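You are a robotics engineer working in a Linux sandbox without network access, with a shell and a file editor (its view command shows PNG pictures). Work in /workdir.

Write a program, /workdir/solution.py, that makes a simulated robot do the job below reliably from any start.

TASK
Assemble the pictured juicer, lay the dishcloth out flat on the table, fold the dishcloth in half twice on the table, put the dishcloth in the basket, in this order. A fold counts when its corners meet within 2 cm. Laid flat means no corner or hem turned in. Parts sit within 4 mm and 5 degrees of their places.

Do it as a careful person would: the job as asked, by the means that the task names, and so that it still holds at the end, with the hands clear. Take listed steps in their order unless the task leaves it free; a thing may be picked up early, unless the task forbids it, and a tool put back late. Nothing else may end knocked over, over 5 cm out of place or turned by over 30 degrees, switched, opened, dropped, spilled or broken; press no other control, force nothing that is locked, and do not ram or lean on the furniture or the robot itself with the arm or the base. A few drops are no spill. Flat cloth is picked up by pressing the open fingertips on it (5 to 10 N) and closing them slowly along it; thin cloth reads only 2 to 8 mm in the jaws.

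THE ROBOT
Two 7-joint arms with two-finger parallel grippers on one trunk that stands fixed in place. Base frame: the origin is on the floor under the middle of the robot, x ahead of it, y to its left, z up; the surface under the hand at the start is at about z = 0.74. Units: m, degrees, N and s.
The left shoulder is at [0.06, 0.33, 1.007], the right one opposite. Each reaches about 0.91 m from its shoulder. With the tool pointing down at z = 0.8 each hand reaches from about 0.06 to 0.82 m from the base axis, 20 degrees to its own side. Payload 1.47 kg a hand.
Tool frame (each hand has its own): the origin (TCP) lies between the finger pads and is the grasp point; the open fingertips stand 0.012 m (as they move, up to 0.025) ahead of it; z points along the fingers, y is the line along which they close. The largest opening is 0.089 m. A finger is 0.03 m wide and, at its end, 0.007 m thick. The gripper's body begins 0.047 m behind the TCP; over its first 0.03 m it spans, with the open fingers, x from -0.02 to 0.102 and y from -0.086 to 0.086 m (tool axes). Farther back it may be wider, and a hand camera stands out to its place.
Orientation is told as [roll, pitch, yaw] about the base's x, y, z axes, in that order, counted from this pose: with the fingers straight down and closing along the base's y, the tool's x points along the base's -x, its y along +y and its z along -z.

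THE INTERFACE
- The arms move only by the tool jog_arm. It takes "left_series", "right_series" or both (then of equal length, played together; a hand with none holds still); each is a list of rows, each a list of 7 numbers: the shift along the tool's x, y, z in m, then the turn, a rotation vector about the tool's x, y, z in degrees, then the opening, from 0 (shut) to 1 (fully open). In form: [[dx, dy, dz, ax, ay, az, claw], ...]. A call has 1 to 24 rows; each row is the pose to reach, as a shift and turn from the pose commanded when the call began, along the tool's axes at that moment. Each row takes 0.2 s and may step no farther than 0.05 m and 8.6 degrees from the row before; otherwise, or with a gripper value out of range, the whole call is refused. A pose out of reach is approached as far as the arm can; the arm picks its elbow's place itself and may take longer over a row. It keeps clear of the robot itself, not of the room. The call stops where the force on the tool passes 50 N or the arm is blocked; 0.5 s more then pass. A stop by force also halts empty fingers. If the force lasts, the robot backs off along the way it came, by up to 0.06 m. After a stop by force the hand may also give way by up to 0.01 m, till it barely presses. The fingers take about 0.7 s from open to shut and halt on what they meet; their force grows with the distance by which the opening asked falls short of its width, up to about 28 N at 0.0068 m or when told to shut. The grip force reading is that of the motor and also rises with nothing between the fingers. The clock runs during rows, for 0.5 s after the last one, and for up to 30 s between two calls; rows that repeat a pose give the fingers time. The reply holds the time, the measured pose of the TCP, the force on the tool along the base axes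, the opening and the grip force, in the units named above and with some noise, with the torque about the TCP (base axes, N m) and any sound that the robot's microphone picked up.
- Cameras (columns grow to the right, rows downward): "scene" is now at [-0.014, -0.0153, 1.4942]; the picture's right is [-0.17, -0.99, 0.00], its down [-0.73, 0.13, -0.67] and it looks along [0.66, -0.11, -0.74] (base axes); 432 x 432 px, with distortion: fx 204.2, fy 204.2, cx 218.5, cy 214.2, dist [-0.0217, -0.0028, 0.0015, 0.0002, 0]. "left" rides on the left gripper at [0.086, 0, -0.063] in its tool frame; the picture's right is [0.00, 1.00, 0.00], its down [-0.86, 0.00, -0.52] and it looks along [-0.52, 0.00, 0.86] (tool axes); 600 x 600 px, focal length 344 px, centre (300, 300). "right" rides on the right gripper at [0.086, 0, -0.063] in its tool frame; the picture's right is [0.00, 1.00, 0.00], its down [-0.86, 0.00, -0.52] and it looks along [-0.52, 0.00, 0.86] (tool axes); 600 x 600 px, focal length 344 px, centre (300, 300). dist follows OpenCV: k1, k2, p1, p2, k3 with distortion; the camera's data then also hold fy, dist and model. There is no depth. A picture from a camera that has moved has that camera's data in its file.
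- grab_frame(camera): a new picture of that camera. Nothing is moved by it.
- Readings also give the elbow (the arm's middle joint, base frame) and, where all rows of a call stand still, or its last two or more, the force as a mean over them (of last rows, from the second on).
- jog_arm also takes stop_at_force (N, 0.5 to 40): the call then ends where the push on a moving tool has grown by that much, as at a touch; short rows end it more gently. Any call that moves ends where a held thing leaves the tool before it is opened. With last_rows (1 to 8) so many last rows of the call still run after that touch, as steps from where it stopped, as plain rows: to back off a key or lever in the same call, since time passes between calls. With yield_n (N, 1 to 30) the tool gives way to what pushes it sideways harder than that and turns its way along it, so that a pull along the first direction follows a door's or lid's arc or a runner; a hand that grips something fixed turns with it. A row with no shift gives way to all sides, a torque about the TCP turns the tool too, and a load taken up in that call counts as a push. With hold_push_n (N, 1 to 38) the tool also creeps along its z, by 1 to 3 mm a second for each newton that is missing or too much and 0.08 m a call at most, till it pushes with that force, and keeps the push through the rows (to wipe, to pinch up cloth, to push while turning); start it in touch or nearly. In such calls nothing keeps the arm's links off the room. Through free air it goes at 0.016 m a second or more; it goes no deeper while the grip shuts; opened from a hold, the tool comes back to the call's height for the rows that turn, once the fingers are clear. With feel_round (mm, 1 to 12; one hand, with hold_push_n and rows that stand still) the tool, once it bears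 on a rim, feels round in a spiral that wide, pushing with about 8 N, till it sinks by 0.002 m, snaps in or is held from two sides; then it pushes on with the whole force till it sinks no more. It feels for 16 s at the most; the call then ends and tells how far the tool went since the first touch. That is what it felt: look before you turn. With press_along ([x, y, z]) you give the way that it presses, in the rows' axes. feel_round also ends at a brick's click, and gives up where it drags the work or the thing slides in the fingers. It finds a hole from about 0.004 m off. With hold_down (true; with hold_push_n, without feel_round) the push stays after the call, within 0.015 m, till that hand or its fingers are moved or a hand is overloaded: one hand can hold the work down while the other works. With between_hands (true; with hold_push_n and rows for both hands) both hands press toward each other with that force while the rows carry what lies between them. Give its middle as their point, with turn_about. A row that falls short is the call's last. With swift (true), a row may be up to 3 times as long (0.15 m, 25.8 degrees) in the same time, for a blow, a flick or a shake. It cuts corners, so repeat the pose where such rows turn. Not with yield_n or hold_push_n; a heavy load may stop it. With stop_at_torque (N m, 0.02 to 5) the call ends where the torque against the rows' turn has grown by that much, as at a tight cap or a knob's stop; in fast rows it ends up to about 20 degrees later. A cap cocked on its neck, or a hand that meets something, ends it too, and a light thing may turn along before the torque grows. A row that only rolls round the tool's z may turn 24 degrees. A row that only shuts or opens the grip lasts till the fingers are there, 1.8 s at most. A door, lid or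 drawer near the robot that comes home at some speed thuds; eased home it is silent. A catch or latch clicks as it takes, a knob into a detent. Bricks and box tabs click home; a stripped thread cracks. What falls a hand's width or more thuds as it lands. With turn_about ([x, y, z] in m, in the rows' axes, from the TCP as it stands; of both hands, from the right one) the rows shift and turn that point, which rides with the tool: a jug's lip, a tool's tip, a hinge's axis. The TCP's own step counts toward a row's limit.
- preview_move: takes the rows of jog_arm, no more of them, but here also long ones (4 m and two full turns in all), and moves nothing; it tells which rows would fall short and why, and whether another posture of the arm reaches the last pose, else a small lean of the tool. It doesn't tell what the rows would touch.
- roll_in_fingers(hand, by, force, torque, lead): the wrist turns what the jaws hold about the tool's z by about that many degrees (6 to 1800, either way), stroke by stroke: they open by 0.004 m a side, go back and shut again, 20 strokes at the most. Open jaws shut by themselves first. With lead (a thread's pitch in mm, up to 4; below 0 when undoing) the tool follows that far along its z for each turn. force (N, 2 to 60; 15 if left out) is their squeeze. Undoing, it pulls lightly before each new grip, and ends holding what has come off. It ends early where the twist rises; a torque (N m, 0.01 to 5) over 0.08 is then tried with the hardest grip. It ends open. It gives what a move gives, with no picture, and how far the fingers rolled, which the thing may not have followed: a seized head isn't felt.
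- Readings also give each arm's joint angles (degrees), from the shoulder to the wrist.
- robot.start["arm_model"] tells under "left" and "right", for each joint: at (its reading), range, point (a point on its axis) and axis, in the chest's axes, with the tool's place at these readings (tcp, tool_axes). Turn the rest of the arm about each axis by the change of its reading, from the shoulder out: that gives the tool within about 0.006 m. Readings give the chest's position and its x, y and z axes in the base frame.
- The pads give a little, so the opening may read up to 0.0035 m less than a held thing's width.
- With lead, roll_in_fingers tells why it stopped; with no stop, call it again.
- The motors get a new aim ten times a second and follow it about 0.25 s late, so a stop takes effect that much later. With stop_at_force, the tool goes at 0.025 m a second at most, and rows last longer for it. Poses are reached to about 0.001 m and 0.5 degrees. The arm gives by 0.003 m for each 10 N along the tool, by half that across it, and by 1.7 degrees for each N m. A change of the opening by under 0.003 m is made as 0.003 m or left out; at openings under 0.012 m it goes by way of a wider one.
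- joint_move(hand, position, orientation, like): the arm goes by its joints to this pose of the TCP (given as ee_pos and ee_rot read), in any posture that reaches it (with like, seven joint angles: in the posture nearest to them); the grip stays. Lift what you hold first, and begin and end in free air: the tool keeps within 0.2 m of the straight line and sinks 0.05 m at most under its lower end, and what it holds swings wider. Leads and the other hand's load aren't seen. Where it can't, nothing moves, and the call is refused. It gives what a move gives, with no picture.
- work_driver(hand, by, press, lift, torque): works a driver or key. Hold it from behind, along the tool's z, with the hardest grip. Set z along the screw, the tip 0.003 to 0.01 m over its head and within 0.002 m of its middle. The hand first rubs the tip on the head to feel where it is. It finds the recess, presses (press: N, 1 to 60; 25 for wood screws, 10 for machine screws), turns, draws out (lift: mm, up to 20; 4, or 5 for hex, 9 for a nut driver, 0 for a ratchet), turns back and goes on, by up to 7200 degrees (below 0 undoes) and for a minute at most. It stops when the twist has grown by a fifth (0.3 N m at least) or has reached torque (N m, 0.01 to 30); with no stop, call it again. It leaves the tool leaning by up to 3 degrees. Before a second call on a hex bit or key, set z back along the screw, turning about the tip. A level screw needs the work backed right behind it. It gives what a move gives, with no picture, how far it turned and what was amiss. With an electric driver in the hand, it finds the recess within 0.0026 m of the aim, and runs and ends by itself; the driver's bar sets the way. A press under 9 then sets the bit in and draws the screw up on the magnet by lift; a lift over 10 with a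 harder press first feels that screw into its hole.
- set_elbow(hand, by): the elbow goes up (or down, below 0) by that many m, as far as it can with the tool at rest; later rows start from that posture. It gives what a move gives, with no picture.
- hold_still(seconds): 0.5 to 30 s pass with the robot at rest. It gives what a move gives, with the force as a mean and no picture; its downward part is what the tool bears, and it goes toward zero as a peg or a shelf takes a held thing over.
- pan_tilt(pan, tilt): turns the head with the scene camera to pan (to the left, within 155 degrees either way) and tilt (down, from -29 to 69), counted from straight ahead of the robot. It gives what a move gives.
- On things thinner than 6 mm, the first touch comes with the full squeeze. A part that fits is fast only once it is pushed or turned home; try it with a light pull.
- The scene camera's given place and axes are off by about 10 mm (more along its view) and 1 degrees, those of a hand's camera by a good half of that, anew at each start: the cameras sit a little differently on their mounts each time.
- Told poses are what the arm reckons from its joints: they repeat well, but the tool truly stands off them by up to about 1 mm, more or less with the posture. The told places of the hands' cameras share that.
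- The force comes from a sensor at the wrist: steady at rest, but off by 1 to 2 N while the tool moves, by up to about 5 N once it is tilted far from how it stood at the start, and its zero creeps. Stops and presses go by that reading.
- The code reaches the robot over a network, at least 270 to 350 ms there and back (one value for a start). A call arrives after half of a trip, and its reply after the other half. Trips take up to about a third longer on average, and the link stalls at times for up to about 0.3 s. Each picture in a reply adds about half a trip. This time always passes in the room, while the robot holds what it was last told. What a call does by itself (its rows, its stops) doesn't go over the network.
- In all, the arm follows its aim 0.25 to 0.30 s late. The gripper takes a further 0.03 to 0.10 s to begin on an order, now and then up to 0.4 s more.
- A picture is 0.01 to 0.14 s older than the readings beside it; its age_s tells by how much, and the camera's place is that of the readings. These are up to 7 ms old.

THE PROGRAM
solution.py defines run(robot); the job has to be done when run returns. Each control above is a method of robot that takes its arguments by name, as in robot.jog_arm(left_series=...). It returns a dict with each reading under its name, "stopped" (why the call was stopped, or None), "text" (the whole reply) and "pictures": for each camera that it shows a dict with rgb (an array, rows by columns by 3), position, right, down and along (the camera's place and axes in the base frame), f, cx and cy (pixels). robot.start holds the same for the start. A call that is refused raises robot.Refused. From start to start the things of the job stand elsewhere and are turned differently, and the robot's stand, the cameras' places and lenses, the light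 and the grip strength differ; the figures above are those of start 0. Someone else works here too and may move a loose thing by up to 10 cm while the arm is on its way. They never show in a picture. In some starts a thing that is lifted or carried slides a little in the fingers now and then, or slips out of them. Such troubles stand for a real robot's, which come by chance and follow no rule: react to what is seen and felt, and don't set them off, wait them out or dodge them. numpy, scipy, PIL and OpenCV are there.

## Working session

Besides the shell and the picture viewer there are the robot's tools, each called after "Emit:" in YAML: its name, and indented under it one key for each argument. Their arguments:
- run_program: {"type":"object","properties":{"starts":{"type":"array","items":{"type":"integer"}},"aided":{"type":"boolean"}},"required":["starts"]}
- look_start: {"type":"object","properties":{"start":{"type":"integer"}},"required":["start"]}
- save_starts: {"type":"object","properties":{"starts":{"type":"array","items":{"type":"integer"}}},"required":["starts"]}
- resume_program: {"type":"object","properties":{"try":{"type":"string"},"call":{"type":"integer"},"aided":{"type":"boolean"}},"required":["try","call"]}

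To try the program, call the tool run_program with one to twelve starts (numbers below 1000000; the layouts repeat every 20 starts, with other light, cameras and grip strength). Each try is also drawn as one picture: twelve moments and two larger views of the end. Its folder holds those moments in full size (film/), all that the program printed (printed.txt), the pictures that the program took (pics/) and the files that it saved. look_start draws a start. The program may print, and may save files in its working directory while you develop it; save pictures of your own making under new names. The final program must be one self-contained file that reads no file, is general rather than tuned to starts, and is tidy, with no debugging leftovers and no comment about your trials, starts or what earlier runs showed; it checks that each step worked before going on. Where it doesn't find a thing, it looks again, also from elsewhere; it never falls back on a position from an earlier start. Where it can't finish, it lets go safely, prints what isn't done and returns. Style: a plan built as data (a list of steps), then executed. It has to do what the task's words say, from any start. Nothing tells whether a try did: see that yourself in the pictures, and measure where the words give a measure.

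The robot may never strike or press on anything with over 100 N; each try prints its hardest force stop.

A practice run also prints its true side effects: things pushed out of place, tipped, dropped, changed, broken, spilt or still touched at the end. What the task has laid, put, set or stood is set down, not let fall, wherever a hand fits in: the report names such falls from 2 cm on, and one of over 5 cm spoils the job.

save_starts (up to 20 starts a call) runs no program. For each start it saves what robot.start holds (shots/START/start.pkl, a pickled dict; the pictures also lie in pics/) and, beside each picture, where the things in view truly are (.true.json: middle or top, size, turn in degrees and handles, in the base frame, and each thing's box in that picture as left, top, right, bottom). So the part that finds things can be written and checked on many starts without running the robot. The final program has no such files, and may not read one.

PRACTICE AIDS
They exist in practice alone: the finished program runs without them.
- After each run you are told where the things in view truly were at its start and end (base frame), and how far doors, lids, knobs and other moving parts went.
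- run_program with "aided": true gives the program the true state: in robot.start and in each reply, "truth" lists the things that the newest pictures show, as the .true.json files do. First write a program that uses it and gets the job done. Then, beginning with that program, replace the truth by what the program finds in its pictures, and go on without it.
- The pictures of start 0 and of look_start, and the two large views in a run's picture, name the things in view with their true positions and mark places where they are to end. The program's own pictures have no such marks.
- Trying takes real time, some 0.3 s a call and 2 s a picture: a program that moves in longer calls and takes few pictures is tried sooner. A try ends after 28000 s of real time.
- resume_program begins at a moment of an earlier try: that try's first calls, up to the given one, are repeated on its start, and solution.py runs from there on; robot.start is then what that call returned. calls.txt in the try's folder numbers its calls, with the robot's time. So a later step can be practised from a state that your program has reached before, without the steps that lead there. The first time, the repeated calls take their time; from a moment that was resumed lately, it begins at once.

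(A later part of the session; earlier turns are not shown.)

Emit:
run_program:
  starts: [181,183,192,193,194,195,196,197,198,199,200,202]
  aided: true

```text
start 181: the program ran to its end; ended at 114 s after 58 calls; force stops 0; side effects: red towel is still touched; picture: runs/065_start181/film.png
truly, at the start (base frame, m): juicer stand middle [0.458, 0.15, 0.754], turned 21.0 degrees; juice cup middle [0.63, 0.48, 0.781], turned 11.0 degrees; pip strainer middle [0.454, 0.47, 0.757], turned -89.0 degrees; pulp sieve middle [0.651, 0.135, 0.753], turned 15.0 degrees; lemon cone middle [0.52, 0.352, 0.771], turned -89.0 degrees; dust dome middle [0.637, 0.335, 0.778], turned -89.0 degrees; lime cone middle [0.461, 0.302, 0.761], turned -89.0 degrees; dome grip middle [0.425, 0.366, 0.755], turned -89.0 degrees; dishcloth middle [0.515, -0.263, 0.755], its own corners [[0.676, -0.249, 0.741], [0.618, -0.372, 0.741], [0.367, -0.291, 0.741], [0.464, -0.093, 0.741]], 44% lying open; table top [0.735, 0.315, 0.74], turned 90.0 degrees; linen tray top [0.839, -0.284, 0.745], turned -103.0 degrees; draining tray middle [0.544, 0.404, 0.746], turned -89.0 degrees
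truly, at the end (base frame, m): juicer stand middle [0.458, 0.15, 0.754], turned 21.0 degrees; juice cup middle [0.63, 0.48, 0.781], turned 11.0 degrees; pip strainer middle [0.454, 0.47, 0.757], turned -89.0 degrees; pulp sieve middle [0.651, 0.135, 0.753], turned 15.0 degrees; lemon cone middle [0.52, 0.352, 0.771], turned -89.0 degrees; dust dome middle [0.637, 0.335, 0.778], turned -89.0 degrees; lime cone middle [0.461, 0.302, 0.761], turned -89.0 degrees; dome grip middle [0.425, 0.366, 0.755], turned -89.0 degrees; dishcloth middle [0.515, -0.265, 0.757], its own corners [[0.654, -0.277, 0.766], [0.62, -0.371, 0.741], [0.367, -0.291, 0.741], [0.454, -0.086, 0.741]], 42% lying open; table top [0.735, 0.315, 0.74], turned 90.0 degrees; linen tray top [0.876, -0.283, 0.745], turned -102.0 degrees; basket middle [0.876, -0.283, 0.76], turned -102.0 degrees
KeyError: 'left'

start 183: the program ran to its end; ended at 119 s after 57 calls; force stops 0; side effects: red towel is still touched; picture: runs/065_start183/film.png
truly, at the start (base frame, m): juicer stand middle [0.431, 0.0, 0.754], turned -69.0 degrees; juice cup middle [0.583, 0.385, 0.781], turned 10.0 degrees; pip strainer middle [0.388, 0.391, 0.757], turned 116.0 degrees; pulp sieve middle [0.639, 0.078, 0.753], turned -153.0 degrees; lemon cone middle [0.47, 0.26, 0.771], turned -90.0 degrees; dust dome middle [0.587, 0.24, 0.778], turned -90.0 degrees; lime cone middle [0.41, 0.212, 0.761], turned -90.0 degrees; dome grip middle [0.375, 0.276, 0.755], turned -90.0 degrees; dishcloth middle [0.461, -0.316, 0.755], its own corners [[0.603, -0.265, 0.741], [0.547, -0.415, 0.741], [0.363, -0.303, 0.744], [0.382, -0.164, 0.741]], 42% lying open; table top [0.685, 0.215, 0.74], turned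 90.0 degrees; linen tray top [0.8, -0.346, 0.745], turned -98.0 degrees; draining tray middle [0.495, 0.312, 0.746], turned -90.0 degrees; basket middle [0.8, -0.346, 0.76], turned -98.0 degrees
truly, at the end (base frame, m): juicer stand middle [0.431, 0.0, 0.754], turned -69.0 degrees; juice cup middle [0.583, 0.385, 0.781], turned 10.0 degrees; pip strainer middle [0.388, 0.391, 0.757], turned 116.0 degrees; pulp sieve middle [0.639, 0.078, 0.753], turned -153.0 degrees; lemon cone middle [0.47, 0.26, 0.771], turned -90.0 degrees; dust dome middle [0.587, 0.24, 0.778], turned -90.0 degrees; lime cone middle [0.41, 0.212, 0.761], turned -90.0 degrees; dome grip middle [0.375, 0.276, 0.755], turned -90.0 degrees; dishcloth middle [0.464, -0.315, 0.753], its own corners [[0.606, -0.3, 0.765], [0.546, -0.418, 0.741], [0.363, -0.303, 0.744], [0.375, -0.162, 0.741]], 42% lying open; table top [0.685, 0.215, 0.74], turned 90.0 degrees; basket middle [0.823, -0.348, 0.76], turned -99.0 degrees; leaflet middle [0.815, 0.07, 0.873], turned -90.0 degrees
KeyError: 'left'

start 192: the program ran to its end; ended at 421 s after 192 calls; force stops 0; side effects: none; picture: runs/065_start192/film.png
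truly, at the start (base frame, m): juicer stand middle [0.337, -0.003, 0.754], turned -83.0 degrees; juice cup middle [0.523, 0.33, 0.781], turned 10.0 degrees; pip strainer middle [0.347, 0.324, 0.757], turned -90.0 degrees; pulp sieve middle [0.51, 0.025, 0.753], turned 112.0 degrees; lemon cone middle [0.411, 0.204, 0.771], turned -90.0 degrees; dust dome middle [0.528, 0.185, 0.778], turned -90.0 degrees; lime cone middle [0.351, 0.156, 0.761], turned -90.0 degrees; dome grip middle [0.315, 0.219, 0.755], turned -90.0 degrees; dishcloth middle [0.414, -0.378, 0.75], its own corners [[0.549, -0.38, 0.741], [0.46, -0.517, 0.741], [0.3, -0.353, 0.741], [0.391, -0.206, 0.741]], 44% lying open; table top [0.635, 0.165, 0.74], turned 90.0 degrees; draining tray middle [0.435, 0.256, 0.746], turned -90.0 degrees; leaflet middle [0.761, 0.007, 0.873], turned -94.0 degrees
truly, at the end (base frame, m): juicer stand middle [0.337, -0.003, 0.754], turned -83.0 degrees; juice cup middle [0.338, -0.02, 0.793], turned -87.0 degrees; pip strainer middle [0.338, -0.002, 0.832], turned -176.0 degrees; pulp sieve middle [0.338, 0.0, 0.836], turned -86.0 degrees; lemon cone middle [0.337, -0.002, 0.85], turned 80.0 degrees; dust dome middle [0.528, 0.185, 0.778], turned -90.0 degrees; dome grip middle [0.316, 0.219, 0.755], turned -90.0 degrees; dishcloth middle [0.414, -0.378, 0.75], its own corners [[0.549, -0.38, 0.741], [0.46, -0.517, 0.741], [0.3, -0.353, 0.741], [0.391, -0.206, 0.741]], 44% lying open; table top [0.635, 0.165, 0.74], turned 90.0 degrees; linen tray top [0.819, -0.398, 0.745], turned -94.0 degrees; draining tray middle [0.435, 0.256, 0.746], turned -90.0 degrees
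[]

start 193: the program ran to its end; ended at 532 s after 249 calls; force stops 0; side effects: none; picture: runs/065_start193/film.png
truly, at the start (base frame, m): juicer stand middle [0.338, 0.189, 0.754], turned -56.0 degrees; juice cup middle [0.517, 0.537, 0.781], turned 9.0 degrees; pip strainer middle [0.341, 0.534, 0.757], turned -91.0 degrees; pulp sieve middle [0.567, 0.174, 0.753], turned -163.0 degrees; lemon cone middle [0.402, 0.414, 0.771], turned -91.0 degrees; dust dome middle [0.519, 0.392, 0.778], turned -91.0 degrees; lime cone middle [0.342, 0.366, 0.761], turned -91.0 degrees; dome grip middle [0.308, 0.431, 0.755], turned -91.0 degrees; dishcloth middle [0.429, -0.123, 0.754], its own corners [[0.557, -0.08, 0.741], [0.528, -0.253, 0.741], [0.331, -0.115, 0.741], [0.354, 0.039, 0.741]], 46% lying open; table top [0.635, 0.365, 0.74], turned 90.0 degrees; linen tray top [0.777, -0.225, 0.745], turned -116.0 degrees; draining tray middle [0.428, 0.465, 0.746], turned -91.0 degrees; leaflet middle [0.761, 0.226, 0.873], turned -87.0 degrees
truly, at the end (base frame, m): juicer stand middle [0.34, 0.185, 0.754], turned -55.0 degrees; juice cup middle [0.34, 0.168, 0.793], turned -87.0 degrees; pip strainer middle [0.34, 0.186, 0.832], turned 157.0 degrees; pulp sieve middle [0.34, 0.187, 0.836], turned -77.0 degrees; dust dome middle [0.519, 0.392, 0.778], turned -91.0 degrees; lime cone middle [0.34, 0.186, 0.84], turned 108.0 degrees; dome grip middle [0.308, 0.431, 0.755], turned -91.0 degrees; dishcloth middle [0.429, -0.123, 0.754], its own corners [[0.557, -0.08, 0.741], [0.528, -0.253, 0.741], [0.331, -0.115, 0.741], [0.354, 0.039, 0.741]], 46% lying open; table top [0.635, 0.365, 0.74], turned 90.0 degrees; linen tray top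 [0.777, -0.225, 0.745], turned -116.0 degrees; leaflet middle [0.761, 0.226, 0.873], turned -87.0 degrees; draining tray middle [0.428, 0.465, 0.746], turned -91.0 degrees
could not fit the lemon cone: the lemon cone is not to be seen standing anywhere
could not fit the lemon cone: the lemon cone is not to be seen standing anywhere
['fit the lemon cone']

start 194: the program ran to its end; ended at 419 s after 189 calls; force stops 0; side effects: none; picture: runs/065_start194/film.png
truly, at the start (base frame, m): juicer stand middle [0.407, -0.016, 0.754], turned 102.0 degrees; juice cup middle [0.572, 0.338, 0.781], turned 15.0 degrees; pip strainer middle [0.397, 0.317, 0.757], turned -85.0 degrees; pulp sieve middle [0.581, 0.02, 0.753], turned 16.0 degrees; lemon cone middle [0.47, 0.203, 0.771], turned -85.0 degrees; dust dome middle [0.588, 0.193, 0.778], turned -85.0 degrees; lime cone middle [0.415, 0.15, 0.761], turned -85.0 degrees; dome grip middle [0.374, 0.211, 0.755], turned -85.0 degrees; dishcloth middle [0.469, -0.451, 0.752], its own corners [[0.62, -0.45, 0.741], [0.521, -0.569, 0.742], [0.386, -0.416, 0.741], [0.437, -0.276, 0.741]], 43% lying open; table top [0.685, 0.165, 0.74], turned 90.0 degrees; linen tray top [0.869, -0.412, 0.745], turned -61.0 degrees; draining tray middle [0.491, 0.257, 0.746], turned -85.0 degrees
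truly, at the end (base frame, m): juicer stand middle [0.407, -0.016, 0.754], turned 102.0 degrees; juice cup middle [0.408, -0.035, 0.793], turned -89.0 degrees; pip strainer middle [0.409, -0.017, 0.832], turned -173.0 degrees; pulp sieve middle [0.408, -0.017, 0.836], turned 91.0 degrees; lemon cone middle [0.409, -0.016, 0.85], turned 18.0 degrees; dust dome middle [0.589, 0.193, 0.778], turned -85.0 degrees; dome grip middle [0.374, 0.211, 0.755], turned -85.0 degrees; dishcloth middle [0.469, -0.451, 0.752], its own corners [[0.62, -0.45, 0.741], [0.521, -0.569, 0.742], [0.386, -0.416, 0.741], [0.437, -0.276, 0.741]], 43% lying open; linen tray top [0.869, -0.412, 0.745], turned -61.0 degrees; draining tray middle [0.491, 0.257, 0.746], turned -85.0 degrees
[]

start 195: the program ran to its end; ended at 415 s after 203 calls; force stops 0; side effects: lp small on the floor; picture: runs/065_start195/film.png
truly, at the start (base frame, m): juicer stand middle [0.445, 0.125, 0.754], turned 157.0 degrees; juice cup middle [0.583, 0.485, 0.781], turned 10.0 degrees; pip strainer middle [0.407, 0.48, 0.757], turned -90.0 degrees; pulp sieve middle [0.608, 0.15, 0.753], turned 68.0 degrees; lemon cone middle [0.47, 0.36, 0.771], turned -90.0 degrees; dust dome middle [0.587, 0.34, 0.778], turned -90.0 degrees; lime cone middle [0.41, 0.312, 0.761], turned -90.0 degrees; dome grip middle [0.375, 0.376, 0.755], turned -90.0 degrees; dishcloth middle [0.495, -0.279, 0.757], its own corners [[0.625, -0.249, 0.741], [0.574, -0.412, 0.741], [0.396, -0.264, 0.743], [0.439, -0.12, 0.741]], 39% lying open; table top [0.685, 0.315, 0.74], turned 90.0 degrees; linen tray top [0.882, -0.25, 0.745], turned -74.0 degrees; draining tray middle [0.495, 0.412, 0.746], turned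 -90.0 degrees
truly, at the end (base frame, m): juicer stand middle [0.444, 0.125, 0.754], turned 158.0 degrees; juice cup middle [0.444, 0.108, 0.793], turned -88.0 degrees; pip strainer middle [0.444, 0.127, 0.832], turned 152.0 degrees; pulp sieve middle [0.443, 0.127, 0.836], turned 91.0 degrees; lemon cone middle [0.47, 0.36, 0.771], turned -90.0 degrees; dust dome middle [0.587, 0.34, 0.778], turned -90.0 degrees; dome grip middle [0.375, 0.376, 0.755], turned -90.0 degrees; dishcloth middle [0.495, -0.279, 0.757], its own corners [[0.625, -0.249, 0.741], [0.574, -0.412, 0.741], [0.396, -0.264, 0.743], [0.439, -0.12, 0.741]], 39% lying open; table top [0.685, 0.315, 0.74], turned 90.0 degrees; linen tray top [0.882, -0.25, 0.745], turned -74.0 degrees; draining tray middle [0.495, 0.412, 0.746], turned -90.0 degrees; leaflet middle [0.819, 0.159, 0.873], turned -87.0 degrees
could not fit the lime cone: the lime cone is not to be seen standing anywhere
could not fit the lime cone: the lime cone is not to be seen standing anywhere
['fit the lime cone', 'fit the lemon cone']

start 196: the program ran to its end; ended at 358 s after 175 calls; force stops 0; side effects: none; picture: runs/065_start196/film.png
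truly, at the start (base frame, m): juicer stand middle [0.491, 0.149, 0.754], turned -65.0 degrees; juice cup middle [0.602, 0.498, 0.781], turned 83.0 degrees; pip strainer middle [0.458, 0.508, 0.757], turned 8.0 degrees; pulp sieve middle [0.663, 0.124, 0.753], turned -31.0 degrees; lemon cone middle [0.517, 0.365, 0.771], turned -92.0 degrees; dust dome middle [0.634, 0.34, 0.778], turned -92.0 degrees; lime cone middle [0.456, 0.319, 0.761], turned -92.0 degrees; dome grip middle [0.423, 0.384, 0.755], turned -92.0 degrees; dishcloth middle [0.53, -0.285, 0.754], its own corners [[0.666, -0.261, 0.741], [0.625, -0.404, 0.741], [0.438, -0.269, 0.745], [0.462, -0.117, 0.741]], 41% lying open; table top [0.735, 0.315, 0.74], turned 90.0 degrees; linen tray top [0.838, -0.242, 0.745], turned -81.0 degrees; draining tray middle [0.544, 0.416, 0.746], turned -92.0 degrees
truly, at the end (base frame, m): juicer stand middle [0.491, 0.149, 0.754], turned -65.0 degrees; juice cup middle [0.492, 0.132, 0.793], turned -89.0 degrees; pip strainer middle [0.493, 0.15, 0.832], turned -112.0 degrees; pulp sieve middle [0.493, 0.149, 0.836], turned -89.0 degrees; lemon cone middle [0.545, 0.303, 0.765], turned -176.0 degrees; dust dome middle [0.634, 0.34, 0.778], turned -92.0 degrees; lime cone middle [0.493, 0.15, 0.84], turned 120.0 degrees; dome grip middle [0.423, 0.384, 0.755], turned -92.0 degrees; dishcloth middle [0.53, -0.285, 0.754], its own corners [[0.666, -0.261, 0.741], [0.625, -0.404, 0.741], [0.438, -0.269, 0.745], [0.462, -0.117, 0.741]], 41% lying open; table top [0.735, 0.315, 0.74], turned 90.0 degrees; linen tray top [0.838, -0.242, 0.745], turned -81.0 degrees; draining tray middle [0.544, 0.416, 0.746], turned -92.0 degrees
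could not fit the lemon cone: the fallen lemon cone cannot be taken
could not fit the lemon cone: the fallen lemon cone cannot be taken
['fit the lemon cone']

start 197: the program ran to its end; ended at 391 s after 189 calls; force stops 0; side effects: none; picture: runs/065_start197/film.png
truly, at the start (base frame, m): juicer stand middle [0.384, 0.125, 0.754], turned 45.0 degrees; juice cup middle [0.514, 0.482, 0.781], turned 7.0 degrees; pip strainer middle [0.338, 0.485, 0.757], turned -93.0 degrees; pulp sieve middle [0.588, 0.129, 0.753], turned -86.0 degrees; lemon cone middle [0.395, 0.362, 0.771], turned -93.0 degrees; dust dome middle [0.511, 0.337, 0.778], turned -93.0 degrees; lime cone middle [0.333, 0.317, 0.761], turned -93.0 degrees; dome grip middle [0.301, 0.383, 0.755], turned -93.0 degrees; dishcloth middle [0.438, -0.283, 0.753], its own corners [[0.568, -0.22, 0.741], [0.539, -0.374, 0.741], [0.32, -0.308, 0.749], [0.337, -0.144, 0.741]], 42% lying open; table top [0.635, 0.315, 0.74], turned 90.0 degrees; linen tray top [0.811, -0.249, 0.745], turned -94.0 degrees; draining tray middle [0.423, 0.413, 0.746], turned -93.0 degrees; leaflet middle [0.758, 0.159, 0.873], turned -91.0 degrees
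truly, at the end (base frame, m): juicer stand middle [0.384, 0.125, 0.754], turned 45.0 degrees; juice cup middle [0.384, 0.107, 0.793], turned -89.0 degrees; pip strainer middle [0.384, 0.125, 0.832], turned 149.0 degrees; pulp sieve middle [0.384, 0.126, 0.836], turned -88.0 degrees; lemon cone middle [0.437, 0.286, 0.768], turned -156.0 degrees; dust dome middle [0.511, 0.337, 0.778], turned -93.0 degrees; lime cone middle [0.384, 0.125, 0.84], turned 65.0 degrees; dome grip middle [0.301, 0.383, 0.755], turned -93.0 degrees; dishcloth middle [0.438, -0.283, 0.753], its own corners [[0.568, -0.22, 0.741], [0.539, -0.374, 0.741], [0.32, -0.308, 0.749], [0.337, -0.144, 0.741]], 42% lying open; table top [0.635, 0.315, 0.74], turned 90.0 degrees; linen tray top [0.811, -0.249, 0.745], turned -94.0 degrees; leaflet middle [0.758, 0.159, 0.873], turned -91.0 degrees; draining tray middle [0.423, 0.413, 0.746], turned -93.0 degrees
could not fit the lemon cone: the fallen lemon cone cannot be taken
could not fit the lemon cone: the fallen lemon cone cannot be taken
['fit the lemon cone']

start 198: the program ran to its end; ended at 409 s after 183 calls; force stops 0; side effects: none; picture: runs/065_start198/film.png
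truly, at the start (base frame, m): juicer stand middle [0.344, 0.033, 0.754], turned 21.0 degrees; juice cup middle [0.468, 0.388, 0.781], turned 16.0 degrees; pip strainer middle [0.294, 0.366, 0.757], turned -84.0 degrees; pulp sieve middle [0.536, 0.076, 0.753], turned -172.0 degrees; lemon cone middle [0.368, 0.253, 0.771], turned -84.0 degrees; dust dome middle [0.487, 0.244, 0.778], turned -84.0 degrees; lime cone middle [0.313, 0.199, 0.761], turned -84.0 degrees; dome grip middle [0.272, 0.259, 0.755], turned -84.0 degrees; dishcloth middle [0.384, -0.302, 0.754], its own corners [[0.512, -0.281, 0.741], [0.455, -0.418, 0.741], [0.273, -0.28, 0.741], [0.315, -0.13, 0.741]], 46% lying open; table top [0.585, 0.215, 0.74], turned 90.0 degrees; linen tray top [0.789, -0.352, 0.745], turned -82.0 degrees; draining tray middle [0.388, 0.307, 0.746], turned -84.0 degrees; leaflet middle [0.715, 0.07, 0.873], turned -90.0 degrees
truly, at the end (base frame, m): juicer stand middle [0.344, 0.033, 0.754], turned 21.0 degrees; juice cup middle [0.346, 0.016, 0.793], turned -88.0 degrees; pip strainer middle [0.346, 0.034, 0.832], turned 179.0 degrees; pulp sieve middle [0.347, 0.035, 0.836], turned -81.0 degrees; lemon cone middle [0.369, 0.253, 0.771], turned -84.0 degrees; dust dome middle [0.487, 0.244, 0.778], turned -84.0 degrees; lime cone middle [0.273, 0.235, 0.757], turned 89.0 degrees; dome grip middle [0.258, 0.282, 0.755], turned -73.0 degrees; dishcloth middle [0.384, -0.302, 0.754], its own corners [[0.512, -0.281, 0.741], [0.455, -0.418, 0.741], [0.273, -0.28, 0.741], [0.315, -0.13, 0.741]], 46% lying open; table top [0.585, 0.215, 0.74], turned 90.0 degrees; linen tray top [0.789, -0.352, 0.745], turned -82.0 degrees; draining tray middle [0.388, 0.307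, 0.746], turned -84.0 degrees; leaflet middle [0.74, 0.072, 0.873], turned -94.0 degrees
could not fit the lime cone: the lime cone does not stand up
could not fit the lime cone: the fallen lime cone cannot be taken
['fit the lime cone', 'fit the lemon cone']

start 199: the program ran to its end; ended at 458 s after 208 calls; force stops 0; side effects: none; picture: runs/065_start199/film.png
truly, at the start (base frame, m): juicer stand middle [0.413, 0.077, 0.754], turned -124.0 degrees; juice cup middle [0.533, 0.435, 0.781], turned 10.0 degrees; pip strainer middle [0.357, 0.43, 0.757], turned -90.0 degrees; pulp sieve middle [0.576, 0.105, 0.753], turned 104.0 degrees; lemon cone middle [0.42, 0.31, 0.771], turned -90.0 degrees; dust dome middle [0.537, 0.29, 0.778], turned -90.0 degrees; lime cone middle [0.36, 0.262, 0.761], turned -90.0 degrees; dome grip middle [0.325, 0.326, 0.755], turned -90.0 degrees; dishcloth middle [0.445, -0.348, 0.752], its own corners [[0.573, -0.275, 0.741], [0.535, -0.451, 0.741], [0.328, -0.372, 0.741], [0.359, -0.2, 0.741]], 45% lying open; table top [0.635, 0.265, 0.74], turned 90.0 degrees; linen tray top [0.683, -0.265, 0.745], turned -93.0 degrees; draining tray middle [0.445, 0.362, 0.746], turned -90.0 degrees; leaflet middle [0.765, 0.131, 0.873], turned -87.0 degrees
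truly, at the end (base frame, m): juicer stand middle [0.413, 0.077, 0.754], turned -124.0 degrees; juice cup middle [0.413, 0.06, 0.793], turned -88.0 degrees; pip strainer middle [0.413, 0.077, 0.832], turned 170.0 degrees; pulp sieve middle [0.414, 0.077, 0.836], turned 94.0 degrees; lemon cone middle [0.413, 0.077, 0.85], turned 93.0 degrees; dust dome middle [0.537, 0.29, 0.778], turned -90.0 degrees; dome grip middle [0.313, 0.328, 0.755], turned -84.0 degrees; dishcloth middle [0.445, -0.348, 0.752], its own corners [[0.573, -0.275, 0.741], [0.535, -0.451, 0.741], [0.328, -0.372, 0.741], [0.359, -0.2, 0.741]], 45% lying open; linen tray top [0.683, -0.265, 0.745], turned -93.0 degrees; draining tray middle [0.445, 0.362, 0.746], turned -90.0 degrees; leaflet middle [0.765, 0.131, 0.873], turned -87.0 degrees
[]

start 200: the program ran to its end; ended at 335 s after 154 calls; force stops 0; side effects: none; picture: runs/065_start200/film.png
truly, at the start (base frame, m): juicer stand middle [0.383, -0.042, 0.754], turned -106.0 degrees; juice cup middle [0.483, 0.335, 0.781], turned 10.0 degrees; pip strainer middle [0.307, 0.33, 0.757], turned -90.0 degrees; pulp sieve middle [0.546, 0.028, 0.753], turned 111.0 degrees; lemon cone middle [0.37, 0.21, 0.771], turned -90.0 degrees; dust dome middle [0.487, 0.19, 0.778], turned -90.0 degrees; lime cone middle [0.31, 0.162, 0.761], turned -90.0 degrees; dome grip middle [0.275, 0.226, 0.755], turned -90.0 degrees; dishcloth middle [0.365, -0.425, 0.756], its own corners [[0.492, -0.39, 0.741], [0.434, -0.548, 0.741], [0.263, -0.408, 0.741], [0.329, -0.265, 0.741]], 42% lying open; table top [0.585, 0.165, 0.74], turned 90.0 degrees; linen tray top [0.771, -0.402, 0.745], turned -116.0 degrees; draining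 tray middle [0.395, 0.262, 0.746], turned -90.0 degrees; leaflet middle [0.715, 0.02, 0.873], turned -90.0 degrees
truly, at the end (base frame, m): juicer stand middle [0.383, -0.042, 0.754], turned -106.0 degrees; juice cup middle [0.384, -0.06, 0.793], turned -88.0 degrees; pip strainer middle [0.383, -0.042, 0.832], turned -178.0 degrees; pulp sieve middle [0.383, -0.04, 0.836], turned -87.0 degrees; lemon cone middle [0.383, -0.042, 0.85], turned -59.0 degrees; dust dome middle [0.487, 0.19, 0.778], turned -90.0 degrees; dome grip middle [0.275, 0.226, 0.755], turned -90.0 degrees; dishcloth middle [0.365, -0.425, 0.756], its own corners [[0.492, -0.39, 0.741], [0.434, -0.548, 0.741], [0.263, -0.408, 0.741], [0.329, -0.265, 0.741]], 42% lying open; linen tray top [0.771, -0.402, 0.745], turned -116.0 degrees; draining tray middle [0.395, 0.262, 0.746], turned -90.0 degrees; leaflet middle [0.715, 0.02, 0.873], turned -90.0 degrees
[]

start 202: the program ran to its end; ended at 454 s after 217 calls; force stops 0; side effects: none; picture: runs/065_start202/film.png
truly, at the start (base frame, m): juicer stand middle [0.43, 0.047, 0.754], turned -60.0 degrees; juice cup middle [0.573, 0.429, 0.781], turned 12.0 degrees; pip strainer middle [0.398, 0.419, 0.757], turned -88.0 degrees; pulp sieve middle [0.64, 0.087, 0.753], turned 80.0 degrees; lemon cone middle [0.464, 0.301, 0.771], turned -88.0 degrees; dust dome middle [0.582, 0.284, 0.778], turned -88.0 degrees; lime cone middle [0.405, 0.251, 0.761], turned -88.0 degrees; dome grip middle [0.369, 0.314, 0.755], turned -88.0 degrees; dishcloth middle [0.467, -0.27, 0.755], its own corners [[0.623, -0.24, 0.741], [0.557, -0.403, 0.741], [0.338, -0.27, 0.741], [0.417, -0.104, 0.741]], 45% lying open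; table top [0.685, 0.265, 0.74], turned 90.0 degrees; linen tray top [0.742, -0.302, 0.745], turned -81.0 degrees; draining tray middle [0.488, 0.353, 0.746], turned -88.0 degrees; leaflet middle [0.81, 0.099, 0.873], turned -91.0 degrees
truly, at the end (base frame, m): juicer stand middle [0.43, 0.047, 0.754], turned -60.0 degrees; juice cup middle [0.431, 0.029, 0.793], turned -86.0 degrees; pip strainer middle [0.43, 0.047, 0.832], turned 169.0 degrees; pulp sieve middle [0.431, 0.048, 0.836], turned 91.0 degrees; lemon cone middle [0.431, 0.048, 0.85], turned -28.0 degrees; dust dome middle [0.582, 0.284, 0.778], turned -88.0 degrees; dome grip middle [0.368, 0.315, 0.755], turned -89.0 degrees; dishcloth middle [0.467, -0.27, 0.755], its own corners [[0.623, -0.24, 0.741], [0.557, -0.403, 0.741], [0.338, -0.27, 0.741], [0.417, -0.104, 0.741]], 45% lying open; linen tray top [0.742, -0.302, 0.745], turned -81.0 degrees; draining tray middle [0.488, 0.353, 0.746], turned -88.0 degrees; leaflet middle [0.81, 0.099, 0.873], turned -91.0 degrees
[]
```

```bash
cd /workdir && ls runs | tail -15 && for s in 193 195 196 197 198; do echo == $s; grep -E "DROPPED|cone|turnover" runs/065_start$s/log.txt | cut -c1-260 | head -30; tail -3 runs/065_start$s/printed.txt; done
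```

```text
064_start189
064_start190
064_start191
065_start181
065_start183
065_start192
065_start193
065_start194
065_start195
065_start196
065_start197
065_start198
065_start199
065_start200
065_start202
== 193
search lemon cone (foot=([0.403, 0.413, 0.744]), score=1.2106748819351196, tilt=(0.0, 0.0)) (([0.402, 0.414, 0.744]), 0, -91.0)
search lime cone (foot=([0.343, 0.365, 0.744]), score=1.2544126510620117, tilt=(0.0, 0.0)) (([0.342, 0.366, 0.744]), 0, -91.0)
STEP fit the lime cone
===== lime cone
locate lime cone (foot=([0.3425, 0.366 , 0.744 ]), score=1.1747900247573853, tilt=(0.0, 0.0)) (([0.342, 0.366, 0.744]), 0, -91.0)
DROPPED lime cone
cone (foot=([0.4567, 0.1899, 0.7402]), score=0.8727114723483489, tilt=(-0.1488631895989998, 0.6198877217011484)) 0.6375115973324941 0.74 (([0.457, 0.191, 0.74 ]), 0, -177.0)
locate lime cone (foot=([0.4577, 0.1894, 0.74  ]), score=1.1037321090698242, tilt=(0.0, 0.0)) (([0.457, 0.191, 0.74 ]), 0, -177.0)
STEP fit the lemon cone
===== lemon cone
locate lemon cone (foot=([0.403, 0.413, 0.744]), score=1.1930779218673706, tilt=(0.0, 0.0)) (([0.402, 0.414, 0.744]), 0, -91.0)
DROPPED lemon cone
locate lime cone (foot=([0.3412, 0.1851, 0.823 ]), score=1.1169929504394531, tilt=(0.0, 0.0)) (([0.34 , 0.186, 0.823]), 0, 108.0)
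cone (foot=([ 0.15, -0.22,  0.74]), score=0.0, tilt=(-0.0, 0.0)) 0.0 0.74 (([0.122, 0.155, 0.046]), 0, -62.0)
locate lemon cone (foot=([0.4106, 0.4085, 0.744 ]), score=0.06399523466825485, tilt=(0.0, 0.0)) (([0.122, 0.155, 0.046]), 0, -62.0)
search lemon cone (foot=([0.705, 0.125, 0.744]), score=0.5726751685142517, tilt=(0.0, 0.0)) (([0.122, 0.155, 0.046]), 0, -62.0)
locate lemon cone (foot=([0.4091, 0.407 , 0.744 ]), score=0.061086177825927734, tilt=(0.0, 0.0)) (([0.122, 0.155, 0.046]), 0, -62.0)
search lemon cone (foot=([0.705, 0.127, 0.744]), score=0.565501868724823, tilt=(0.0, 0.0)) (([0.122, 0.155, 0.046]), 0, -62.0)
locate lemon cone (foot=([0.4106, 0.4055, 0.744 ]), score=0.05948105454444885, tilt=(0.0, 0.0)) (([0.122, 0.155, 0.046]), 0, -62.0)
search lemon cone (foot=([0.705, 0.125, 0.744]), score=0.5822896957397461, tilt=(0.0, 0.0)) (([0.122, 0.155, 0.046]), 0, -62.0)
locate lemon cone (foot=([0.4106, 0.4055, 0.744 ]), score=0.06737488508224487, tilt=(0.0, 0.0)) (([0.122, 0.155, 0.046]), 0, -62.0)
search lemon cone (foot=([0.705, 0.125, 0.744]), score=0.585619330406189, tilt=(0.0, 0.0)) (([0.122, 0.155, 0.046]), 0, -62.0)
TROUBLE the lemon cone is not to be seen standing anywhere
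STEP fit the lemon cone
===== lemon cone
locate lemon cone (foot=([0.4106, 0.4055, 0.744 ]), score=0.056026607751846313, tilt=(0.0, 0.0)) (([0.122, 0.155, 0.046]), 0, -62.0)
search lemon cone (foot=([0.705, 0.125, 0.744]), score=0.5722676515579224, tilt=(0.0, 0.0)) (([0.122, 0.155, 0.046]), 0, -62.0)
locate lemon cone (foot=([0.4091, 0.4055, 0.744 ]), score=0.058857262134552, tilt=(0.0, 0.0)) (([0.122, 0.155, 0.046]), 0, -62.0)
search lemon cone (foot=([0.705, 0.125, 0.744]), score=0.5710819959640503, tilt=(0.0, 0.0)) (([0.122, 0.155, 0.046]), 0, -62.0)
locate lemon cone (foot=([0.4106, 0.4055, 0.744 ]), score=0.0825246274471283, tilt=(0.0, 0.0)) (([0.122, 0.155, 0.046]), 0, -62.0)
could not fit the lemon cone: the lemon cone is not to be seen standing anywhere
could not fit the lemon cone: the lemon cone is not to be seen standing anywhere
['fit the lemon cone']
== 195
search lemon cone (foot=([0.469, 0.361, 0.744]), score=1.2734556198120117, tilt=(0.0, 0.0)) (([0.47 , 0.36 , 0.744]), 0, -90.0)
search lime cone (foot=([0.411, 0.313, 0.744]), score=1.318776249885559, tilt=(0.0, 0.0)) (([0.41 , 0.312, 0.744]), 0, -90.0)
STEP fit the lime cone
===== lime cone
locate lime cone (foot=([0.4105, 0.3125, 0.744 ]), score=1.1583263874053955, tilt=(0.0, 0.0)) (([0.41 , 0.312, 0.744]), 0, -90.0)
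DROPPED lime cone
cone (foot=([ 0.15 , -0.22 ,  0.744]), score=0.0, tilt=(-0.0, 0.0)) 0.0 0.744 (([-0.574,  0.26 , -0.018]), 121, 39.0)
locate lime cone (foot=([0.4063, 0.3137, 0.744 ]), score=0.06386912614107132, tilt=(0.0, 0.0)) (([-0.574,  0.26 , -0.018]), 121, 39.0)
search lemon cone (foot=([0.469, 0.361, 0.744]), score=1.2846347093582153, tilt=(0.0, 0.0)) (([0.47 , 0.36 , 0.744]), 0, -90.0)
search lime cone (foot=([0.735, 0.263, 0.744]), score=0.6909976005554199, tilt=(0.0, 0.0)) (([-0.574,  0.26 , -0.018]), 121, 39.0)
locate lime cone (foot=([0.4093, 0.3122, 0.744 ]), score=0.07163076102733612, tilt=(0.0, 0.0)) (([-0.574,  0.26 , -0.018]), 121, 39.0)
search lemon cone (foot=([0.469, 0.361, 0.744]), score=1.2873255014419556, tilt=(0.0, 0.0)) (([0.47 , 0.36 , 0.744]), 0, -90.0)
search lime cone (foot=([0.735, 0.261, 0.744]), score=0.7017079591751099, tilt=(0.0, 0.0)) (([-0.574,  0.26 , -0.018]), 121, 39.0)
locate lime cone (foot=([0.4123, 0.3182, 0.744 ]), score=0.04219076409935951, tilt=(0.0, 0.0)) (([-0.574,  0.26 , -0.018]), 121, 39.0)
search lemon cone (foot=([0.469, 0.361, 0.744]), score=1.2794089317321777, tilt=(0.0, 0.0)) (([0.47 , 0.36 , 0.744]), 0, -90.0)
search lime cone (foot=([0.735, 0.255, 0.744]), score=0.685648500919342, tilt=(0.0, 0.0)) (([-0.574,  0.26 , -0.018]), 121, 39.0)
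locate lime cone (foot=([0.4063, 0.3107, 0.744 ]), score=0.055748846381902695, tilt=(0.0, 0.0)) (([-0.574,  0.26 , -0.018]), 121, 39.0)
search lemon cone (foot=([0.469, 0.361, 0.744]), score=1.290004014968872, tilt=(0.0, 0.0)) (([0.47 , 0.36 , 0.744]), 0, -90.0)
search lime cone (foot=([0.735, 0.263, 0.744]), score=0.6783927083015442, tilt=(0.0, 0.0)) (([-0.574,  0.26 , -0.018]), 121, 39.0)
TROUBLE the lime cone is not to be seen standing anywhere
STEP fit the lime cone
===== lime cone
locate lime cone (foot=([0.4078, 0.3122, 0.744 ]), score=0.04267533868551254, tilt=(0.0, 0.0)) (([-0.574,  0.26 , -0.018]), 121, 39.0)
search lemon cone (foot=([0.469, 0.361, 0.744]), score=1.2860007286071777, tilt=(0.0, 0.0)) (([0.47 , 0.36 , 0.744]), 0, -90.0)
search lime cone (foot=([0.737, 0.263, 0.744]), score=0.6920368671417236, tilt=(0.0, 0.0)) (([-0.574,  0.26 , -0.018]), 121, 39.0)
locate lime cone (foot=([0.4078, 0.3062, 0.744 ]), score=0.08340390771627426, tilt=(0.0, 0.0)) (([-0.574,  0.26 , -0.018]), 121, 39.0)
search lemon cone (foot=([0.469, 0.361, 0.744]), score=1.270829439163208, tilt=(0.0, 0.0)) (([0.47 , 0.36 , 0.744]), 0, -90.0)
search lime cone (foot=([0.737, 0.263, 0.744]), score=0.686607301235199, tilt=(0.0, 0.0)) (([-0.574,  0.26 , -0.018]), 121, 39.0)
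locate lime cone (foot=([0.4123, 0.3047, 0.744 ]), score=0.0631100982427597, tilt=(0.0, 0.0)) (([-0.574,  0.26 , -0.018]), 121, 39.0)
search lemon cone (foot=([0.469, 0.361, 0.744]), score=1.2910200357437134, tilt=(0.0, 0.0)) (([0.47 , 0.36 , 0.744]), 0, -90.0)
could not fit the lime cone: the lime cone is not to be seen standing anywhere
could not fit the lime cone: the lime cone is not to be seen standing anywhere
['fit the lime cone', 'fit the lemon cone']
== 196
search lemon cone (foot=([0.517, 0.365, 0.744]), score=1.2288769483566284, tilt=(0.0, 0.0)) (([0.517, 0.365, 0.744]), 0, -92.0)
search lime cone (foot=([0.455, 0.319, 0.744]), score=1.315306544303894, tilt=(0.0, 0.0)) (([0.456, 0.319, 0.744]), 0, -92.0)
STEP fit the lime cone
===== lime cone
locate lime cone (foot=([0.456, 0.32 , 0.744]), score=1.16155207157135, tilt=(0.0, 0.0)) (([0.456, 0.319, 0.744]), 0, -92.0)
DROPPED lime cone
cone (foot=([0.4295, 0.338 , 0.7655]), score=1.077340445011032, tilt=(108.22586144900846, -52.28615129484371)) 120.19433723602482 0.744 (([0.424, 0.325, 0.726]), 121, 131.0)
turnover 85 0 -90 [ 0.4246  0.3278  0.777  13.0504 27.0127 64.2139] [  0.5286   0.5113   0.7672  -0.     -55.      90.    ]
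cone held 0.0372 (([0.424, 0.325, 0.726]), 120, 131.0)
cone (foot=([0.5283, 0.506 , 0.7454]), score=0.8553837992298154, tilt=(1.2382465984972988, 3.991934565204798)) 4.179568902598323 0.744 (([0.529, 0.505, 0.744]), 0, -135.0)
locate lime cone (foot=([0.5293, 0.5055, 0.744 ]), score=1.1599788665771484, tilt=(0.0, 0.0)) (([0.529, 0.505, 0.744]), 0, -135.0)
STEP fit the lemon cone
===== lemon cone
locate lemon cone (foot=([0.517, 0.365, 0.744]), score=1.186052918434143, tilt=(0.0, 0.0)) (([0.517, 0.365, 0.744]), 0, -92.0)
DROPPED lemon cone
locate lime cone (foot=([0.4922, 0.1499, 0.823 ]), score=1.1333298683166504, tilt=(0.0, 0.0)) (([0.493, 0.15 , 0.823]), 0, 120.0)
cone (foot=([0.5346, 0.3241, 0.7771]), score=1.0573869389061648, tilt=(105.43648361418072, 55.292182547224805)) 119.05493491560536 0.744 (([0.545, 0.303, 0.716]), 120, -176.0)
TROUBLE the fallen lemon cone cannot be taken
STEP fit the lemon cone
===== lemon cone
locate lemon cone (foot=([0.5406, 0.3166, 0.744 ]), score=0.6887311339378357, tilt=(0.0, 0.0)) (([0.545, 0.303, 0.716]), 120, -176.0)
locate lime cone (foot=([0.4922, 0.1501, 0.823 ]), score=1.1329892873764038, tilt=(0.0, 0.0)) (([0.493, 0.15 , 0.823]), 0, 120.0)
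cone (foot=([0.5347, 0.3243, 0.777 ]), score=1.0583775491271052, tilt=(105.26945569912564, 54.94586170457675)) 118.74639372060378 0.744 (([0.545, 0.303, 0.716]), 120, -176.0)
TROUBLE the fallen lemon cone cannot be taken
could not fit the lemon cone: the fallen lemon cone cannot be taken
could not fit the lemon cone: the fallen lemon cone cannot be taken
['fit the lemon cone']
== 197
search lemon cone (foot=([0.395, 0.363, 0.744]), score=1.2984373569488525, tilt=(0.0, 0.0)) (([0.395, 0.362, 0.744]), 0, -93.0)
search lime cone (foot=([0.333, 0.317, 0.744]), score=1.3236497640609741, tilt=(0.0, 0.0)) (([0.333, 0.317, 0.744]), 0, -93.0)
STEP fit the lime cone
===== lime cone
locate lime cone (foot=([0.3325, 0.318 , 0.744 ]), score=1.160343050956726, tilt=(0.0, 0.0)) (([0.333, 0.317, 0.744]), 0, -93.0)
DROPPED lime cone
cone (foot=([0.3908, 0.2429, 0.7405]), score=0.9559349202862549, tilt=(-0.2828293706762435, 1.4502926500145041)) 1.4776133538930991 0.74 (([0.391, 0.242, 0.74 ]), 0, -103.0)
locate lime cone (foot=([0.3903, 0.2424, 0.74  ]), score=1.1270990371704102, tilt=(0.0, 0.0)) (([0.391, 0.242, 0.74 ]), 0, -103.0)
STEP fit the lemon cone
===== lemon cone
locate lemon cone (foot=([0.395, 0.363, 0.744]), score=1.1730302572250366, tilt=(0.0, 0.0)) (([0.395, 0.362, 0.744]), 0, -93.0)
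DROPPED lemon cone
locate lime cone (foot=([0.3832, 0.1246, 0.823 ]), score=1.1268237829208374, tilt=(0.0, 0.0)) (([0.384, 0.125, 0.823]), 0, 65.0)
cone (foot=([0.4279, 0.3098, 0.7749]), score=0.9101303392372962, tilt=(100.30855126779345, 34.94228271969299)) 106.2203774193375 0.744 (([0.437, 0.286, 0.727]), 103, -156.0)
TROUBLE the fallen lemon cone cannot be taken
STEP fit the lemon cone
===== lemon cone
locate lemon cone (foot=([0.4324, 0.3023, 0.744 ]), score=0.356166273355484, tilt=(0.0, 0.0)) (([0.437, 0.286, 0.727]), 103, -156.0)
locate lemon cone (foot=([0.4334, 0.2928, 0.744 ]), score=0.7005208730697632, tilt=(0.0, 0.0)) (([0.437, 0.286, 0.727]), 103, -156.0)
locate lime cone (foot=([0.3829, 0.1247, 0.823 ]), score=1.1171327829360962, tilt=(0.0, 0.0)) (([0.384, 0.125, 0.823]), 0, 65.0)
cone (foot=([0.4278, 0.3096, 0.7747]), score=0.9072334594649181, tilt=(97.43204513724322, 34.224014670608575)) 103.2680328068654 0.744 (([0.437, 0.286, 0.727]), 103, -156.0)
TROUBLE the fallen lemon cone cannot be taken
could not fit the lemon cone: the fallen lemon cone cannot be taken
could not fit the lemon cone: the fallen lemon cone cannot be taken
['fit the lemon cone']
== 198
search lemon cone (foot=([0.369, 0.253, 0.744]), score=1.35792875289917, tilt=(0.0, 0.0)) (([0.368, 0.253, 0.744]), 0, -84.0)
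search lime cone (foot=([0.315, 0.199, 0.744]), score=1.3609623908996582, tilt=(0.0, 0.0)) (([0.313, 0.199, 0.744]), 0, -84.0)
STEP fit the lime cone
===== lime cone
locate lime cone (foot=([0.3145, 0.1985, 0.744 ]), score=1.165531873703003, tilt=(0.0, 0.0)) (([0.313, 0.199, 0.744]), 0, -84.0)
DROPPED lime cone
cone (foot=([0.6266, 0.1748, 0.7606]), score=0.7139123127046606, tilt=(-3.580742462744409, 60.98984164290034)) 61.094864761373856 0.744 (([0.266, 0.244, 0.73 ]), 121, 60.0)
turnover 60 0 -90 [   0.6315    0.1751    0.7782   -4.9914   -0.293  -176.64  ] [  0.3736   0.3866   0.7574   0.     -55.      90.    ]
cone held 0.0 (([0.266, 0.244, 0.73 ]), 121, 60.0)
cone (foot=([0.2779, 0.2529, 0.7661]), score=0.5848226087937393, tilt=(79.65956583631879, -94.86137049378556)) 123.87221658301775 0.744 (([0.266, 0.244, 0.73 ]), 121, 60.0)
turnover 85 0 -90 [   0.2655    0.2425    0.7734   42.119    35.3693 -139.9782] [  0.3736   0.386    0.7727   0.     -30.     -90.    ]
cone held 0.0323 (([0.268, 0.244, 0.729]), 117, 68.0)
cone (foot=([0.2809, 0.2522, 0.7655]), score=0.6403181693053485, tilt=(80.64278260607087, -90.03040596684016)) 120.86658920067222 0.744 (([0.269, 0.243, 0.728]), 120, 68.0)
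turnover 85 0 -90 [   0.2688    0.2413    0.7734   40.9681   36.6963 -138.1483] [  0.3736   0.3861   0.772    0.     -30.     -90.    ]
cone held 0.0332 (([0.27 , 0.243, 0.729]), 116, 67.0)
cone (foot=([0.2803, 0.2537, 0.766 ]), score=0.5497683397160809, tilt=(81.9411091954843, -92.2363707322552)) 123.37703782326882 0.744 (([0.269, 0.245, 0.731]), 121, 49.0)
turnover 85 0 -90 [   0.2682    0.243     0.7734   41.1179   36.5284 -138.3827] [  0.3736   0.386    0.7726   0.     -30.     -90.    ]
cone held 0.0328 (([0.271, 0.244, 0.729]), 118, 64.0)
TROUBLE the lime cone does not stand up
STEP fit the lime cone
===== lime cone
locate lime cone (foot=([0.2753, 0.2472, 0.744 ]), score=0.9472025632858276, tilt=(0.0, 0.0)) (([0.271, 0.243, 0.728]), 120, 67.0)
cone (foot=([0.2892, 0.2378, 0.7654]), score=1.1288009908818697, tilt=(22.19500175783799, -117.10657183133598)) 119.19130534195138 0.744 (([0.273, 0.235, 0.727]), 121, 89.0)
TROUBLE the fallen lime cone cannot be taken
could not fit the lime cone: the lime cone does not stand up
could not fit the lime cone: the fallen lime cone cannot be taken
['fit the lime cone', 'fit the lemon cone']
```

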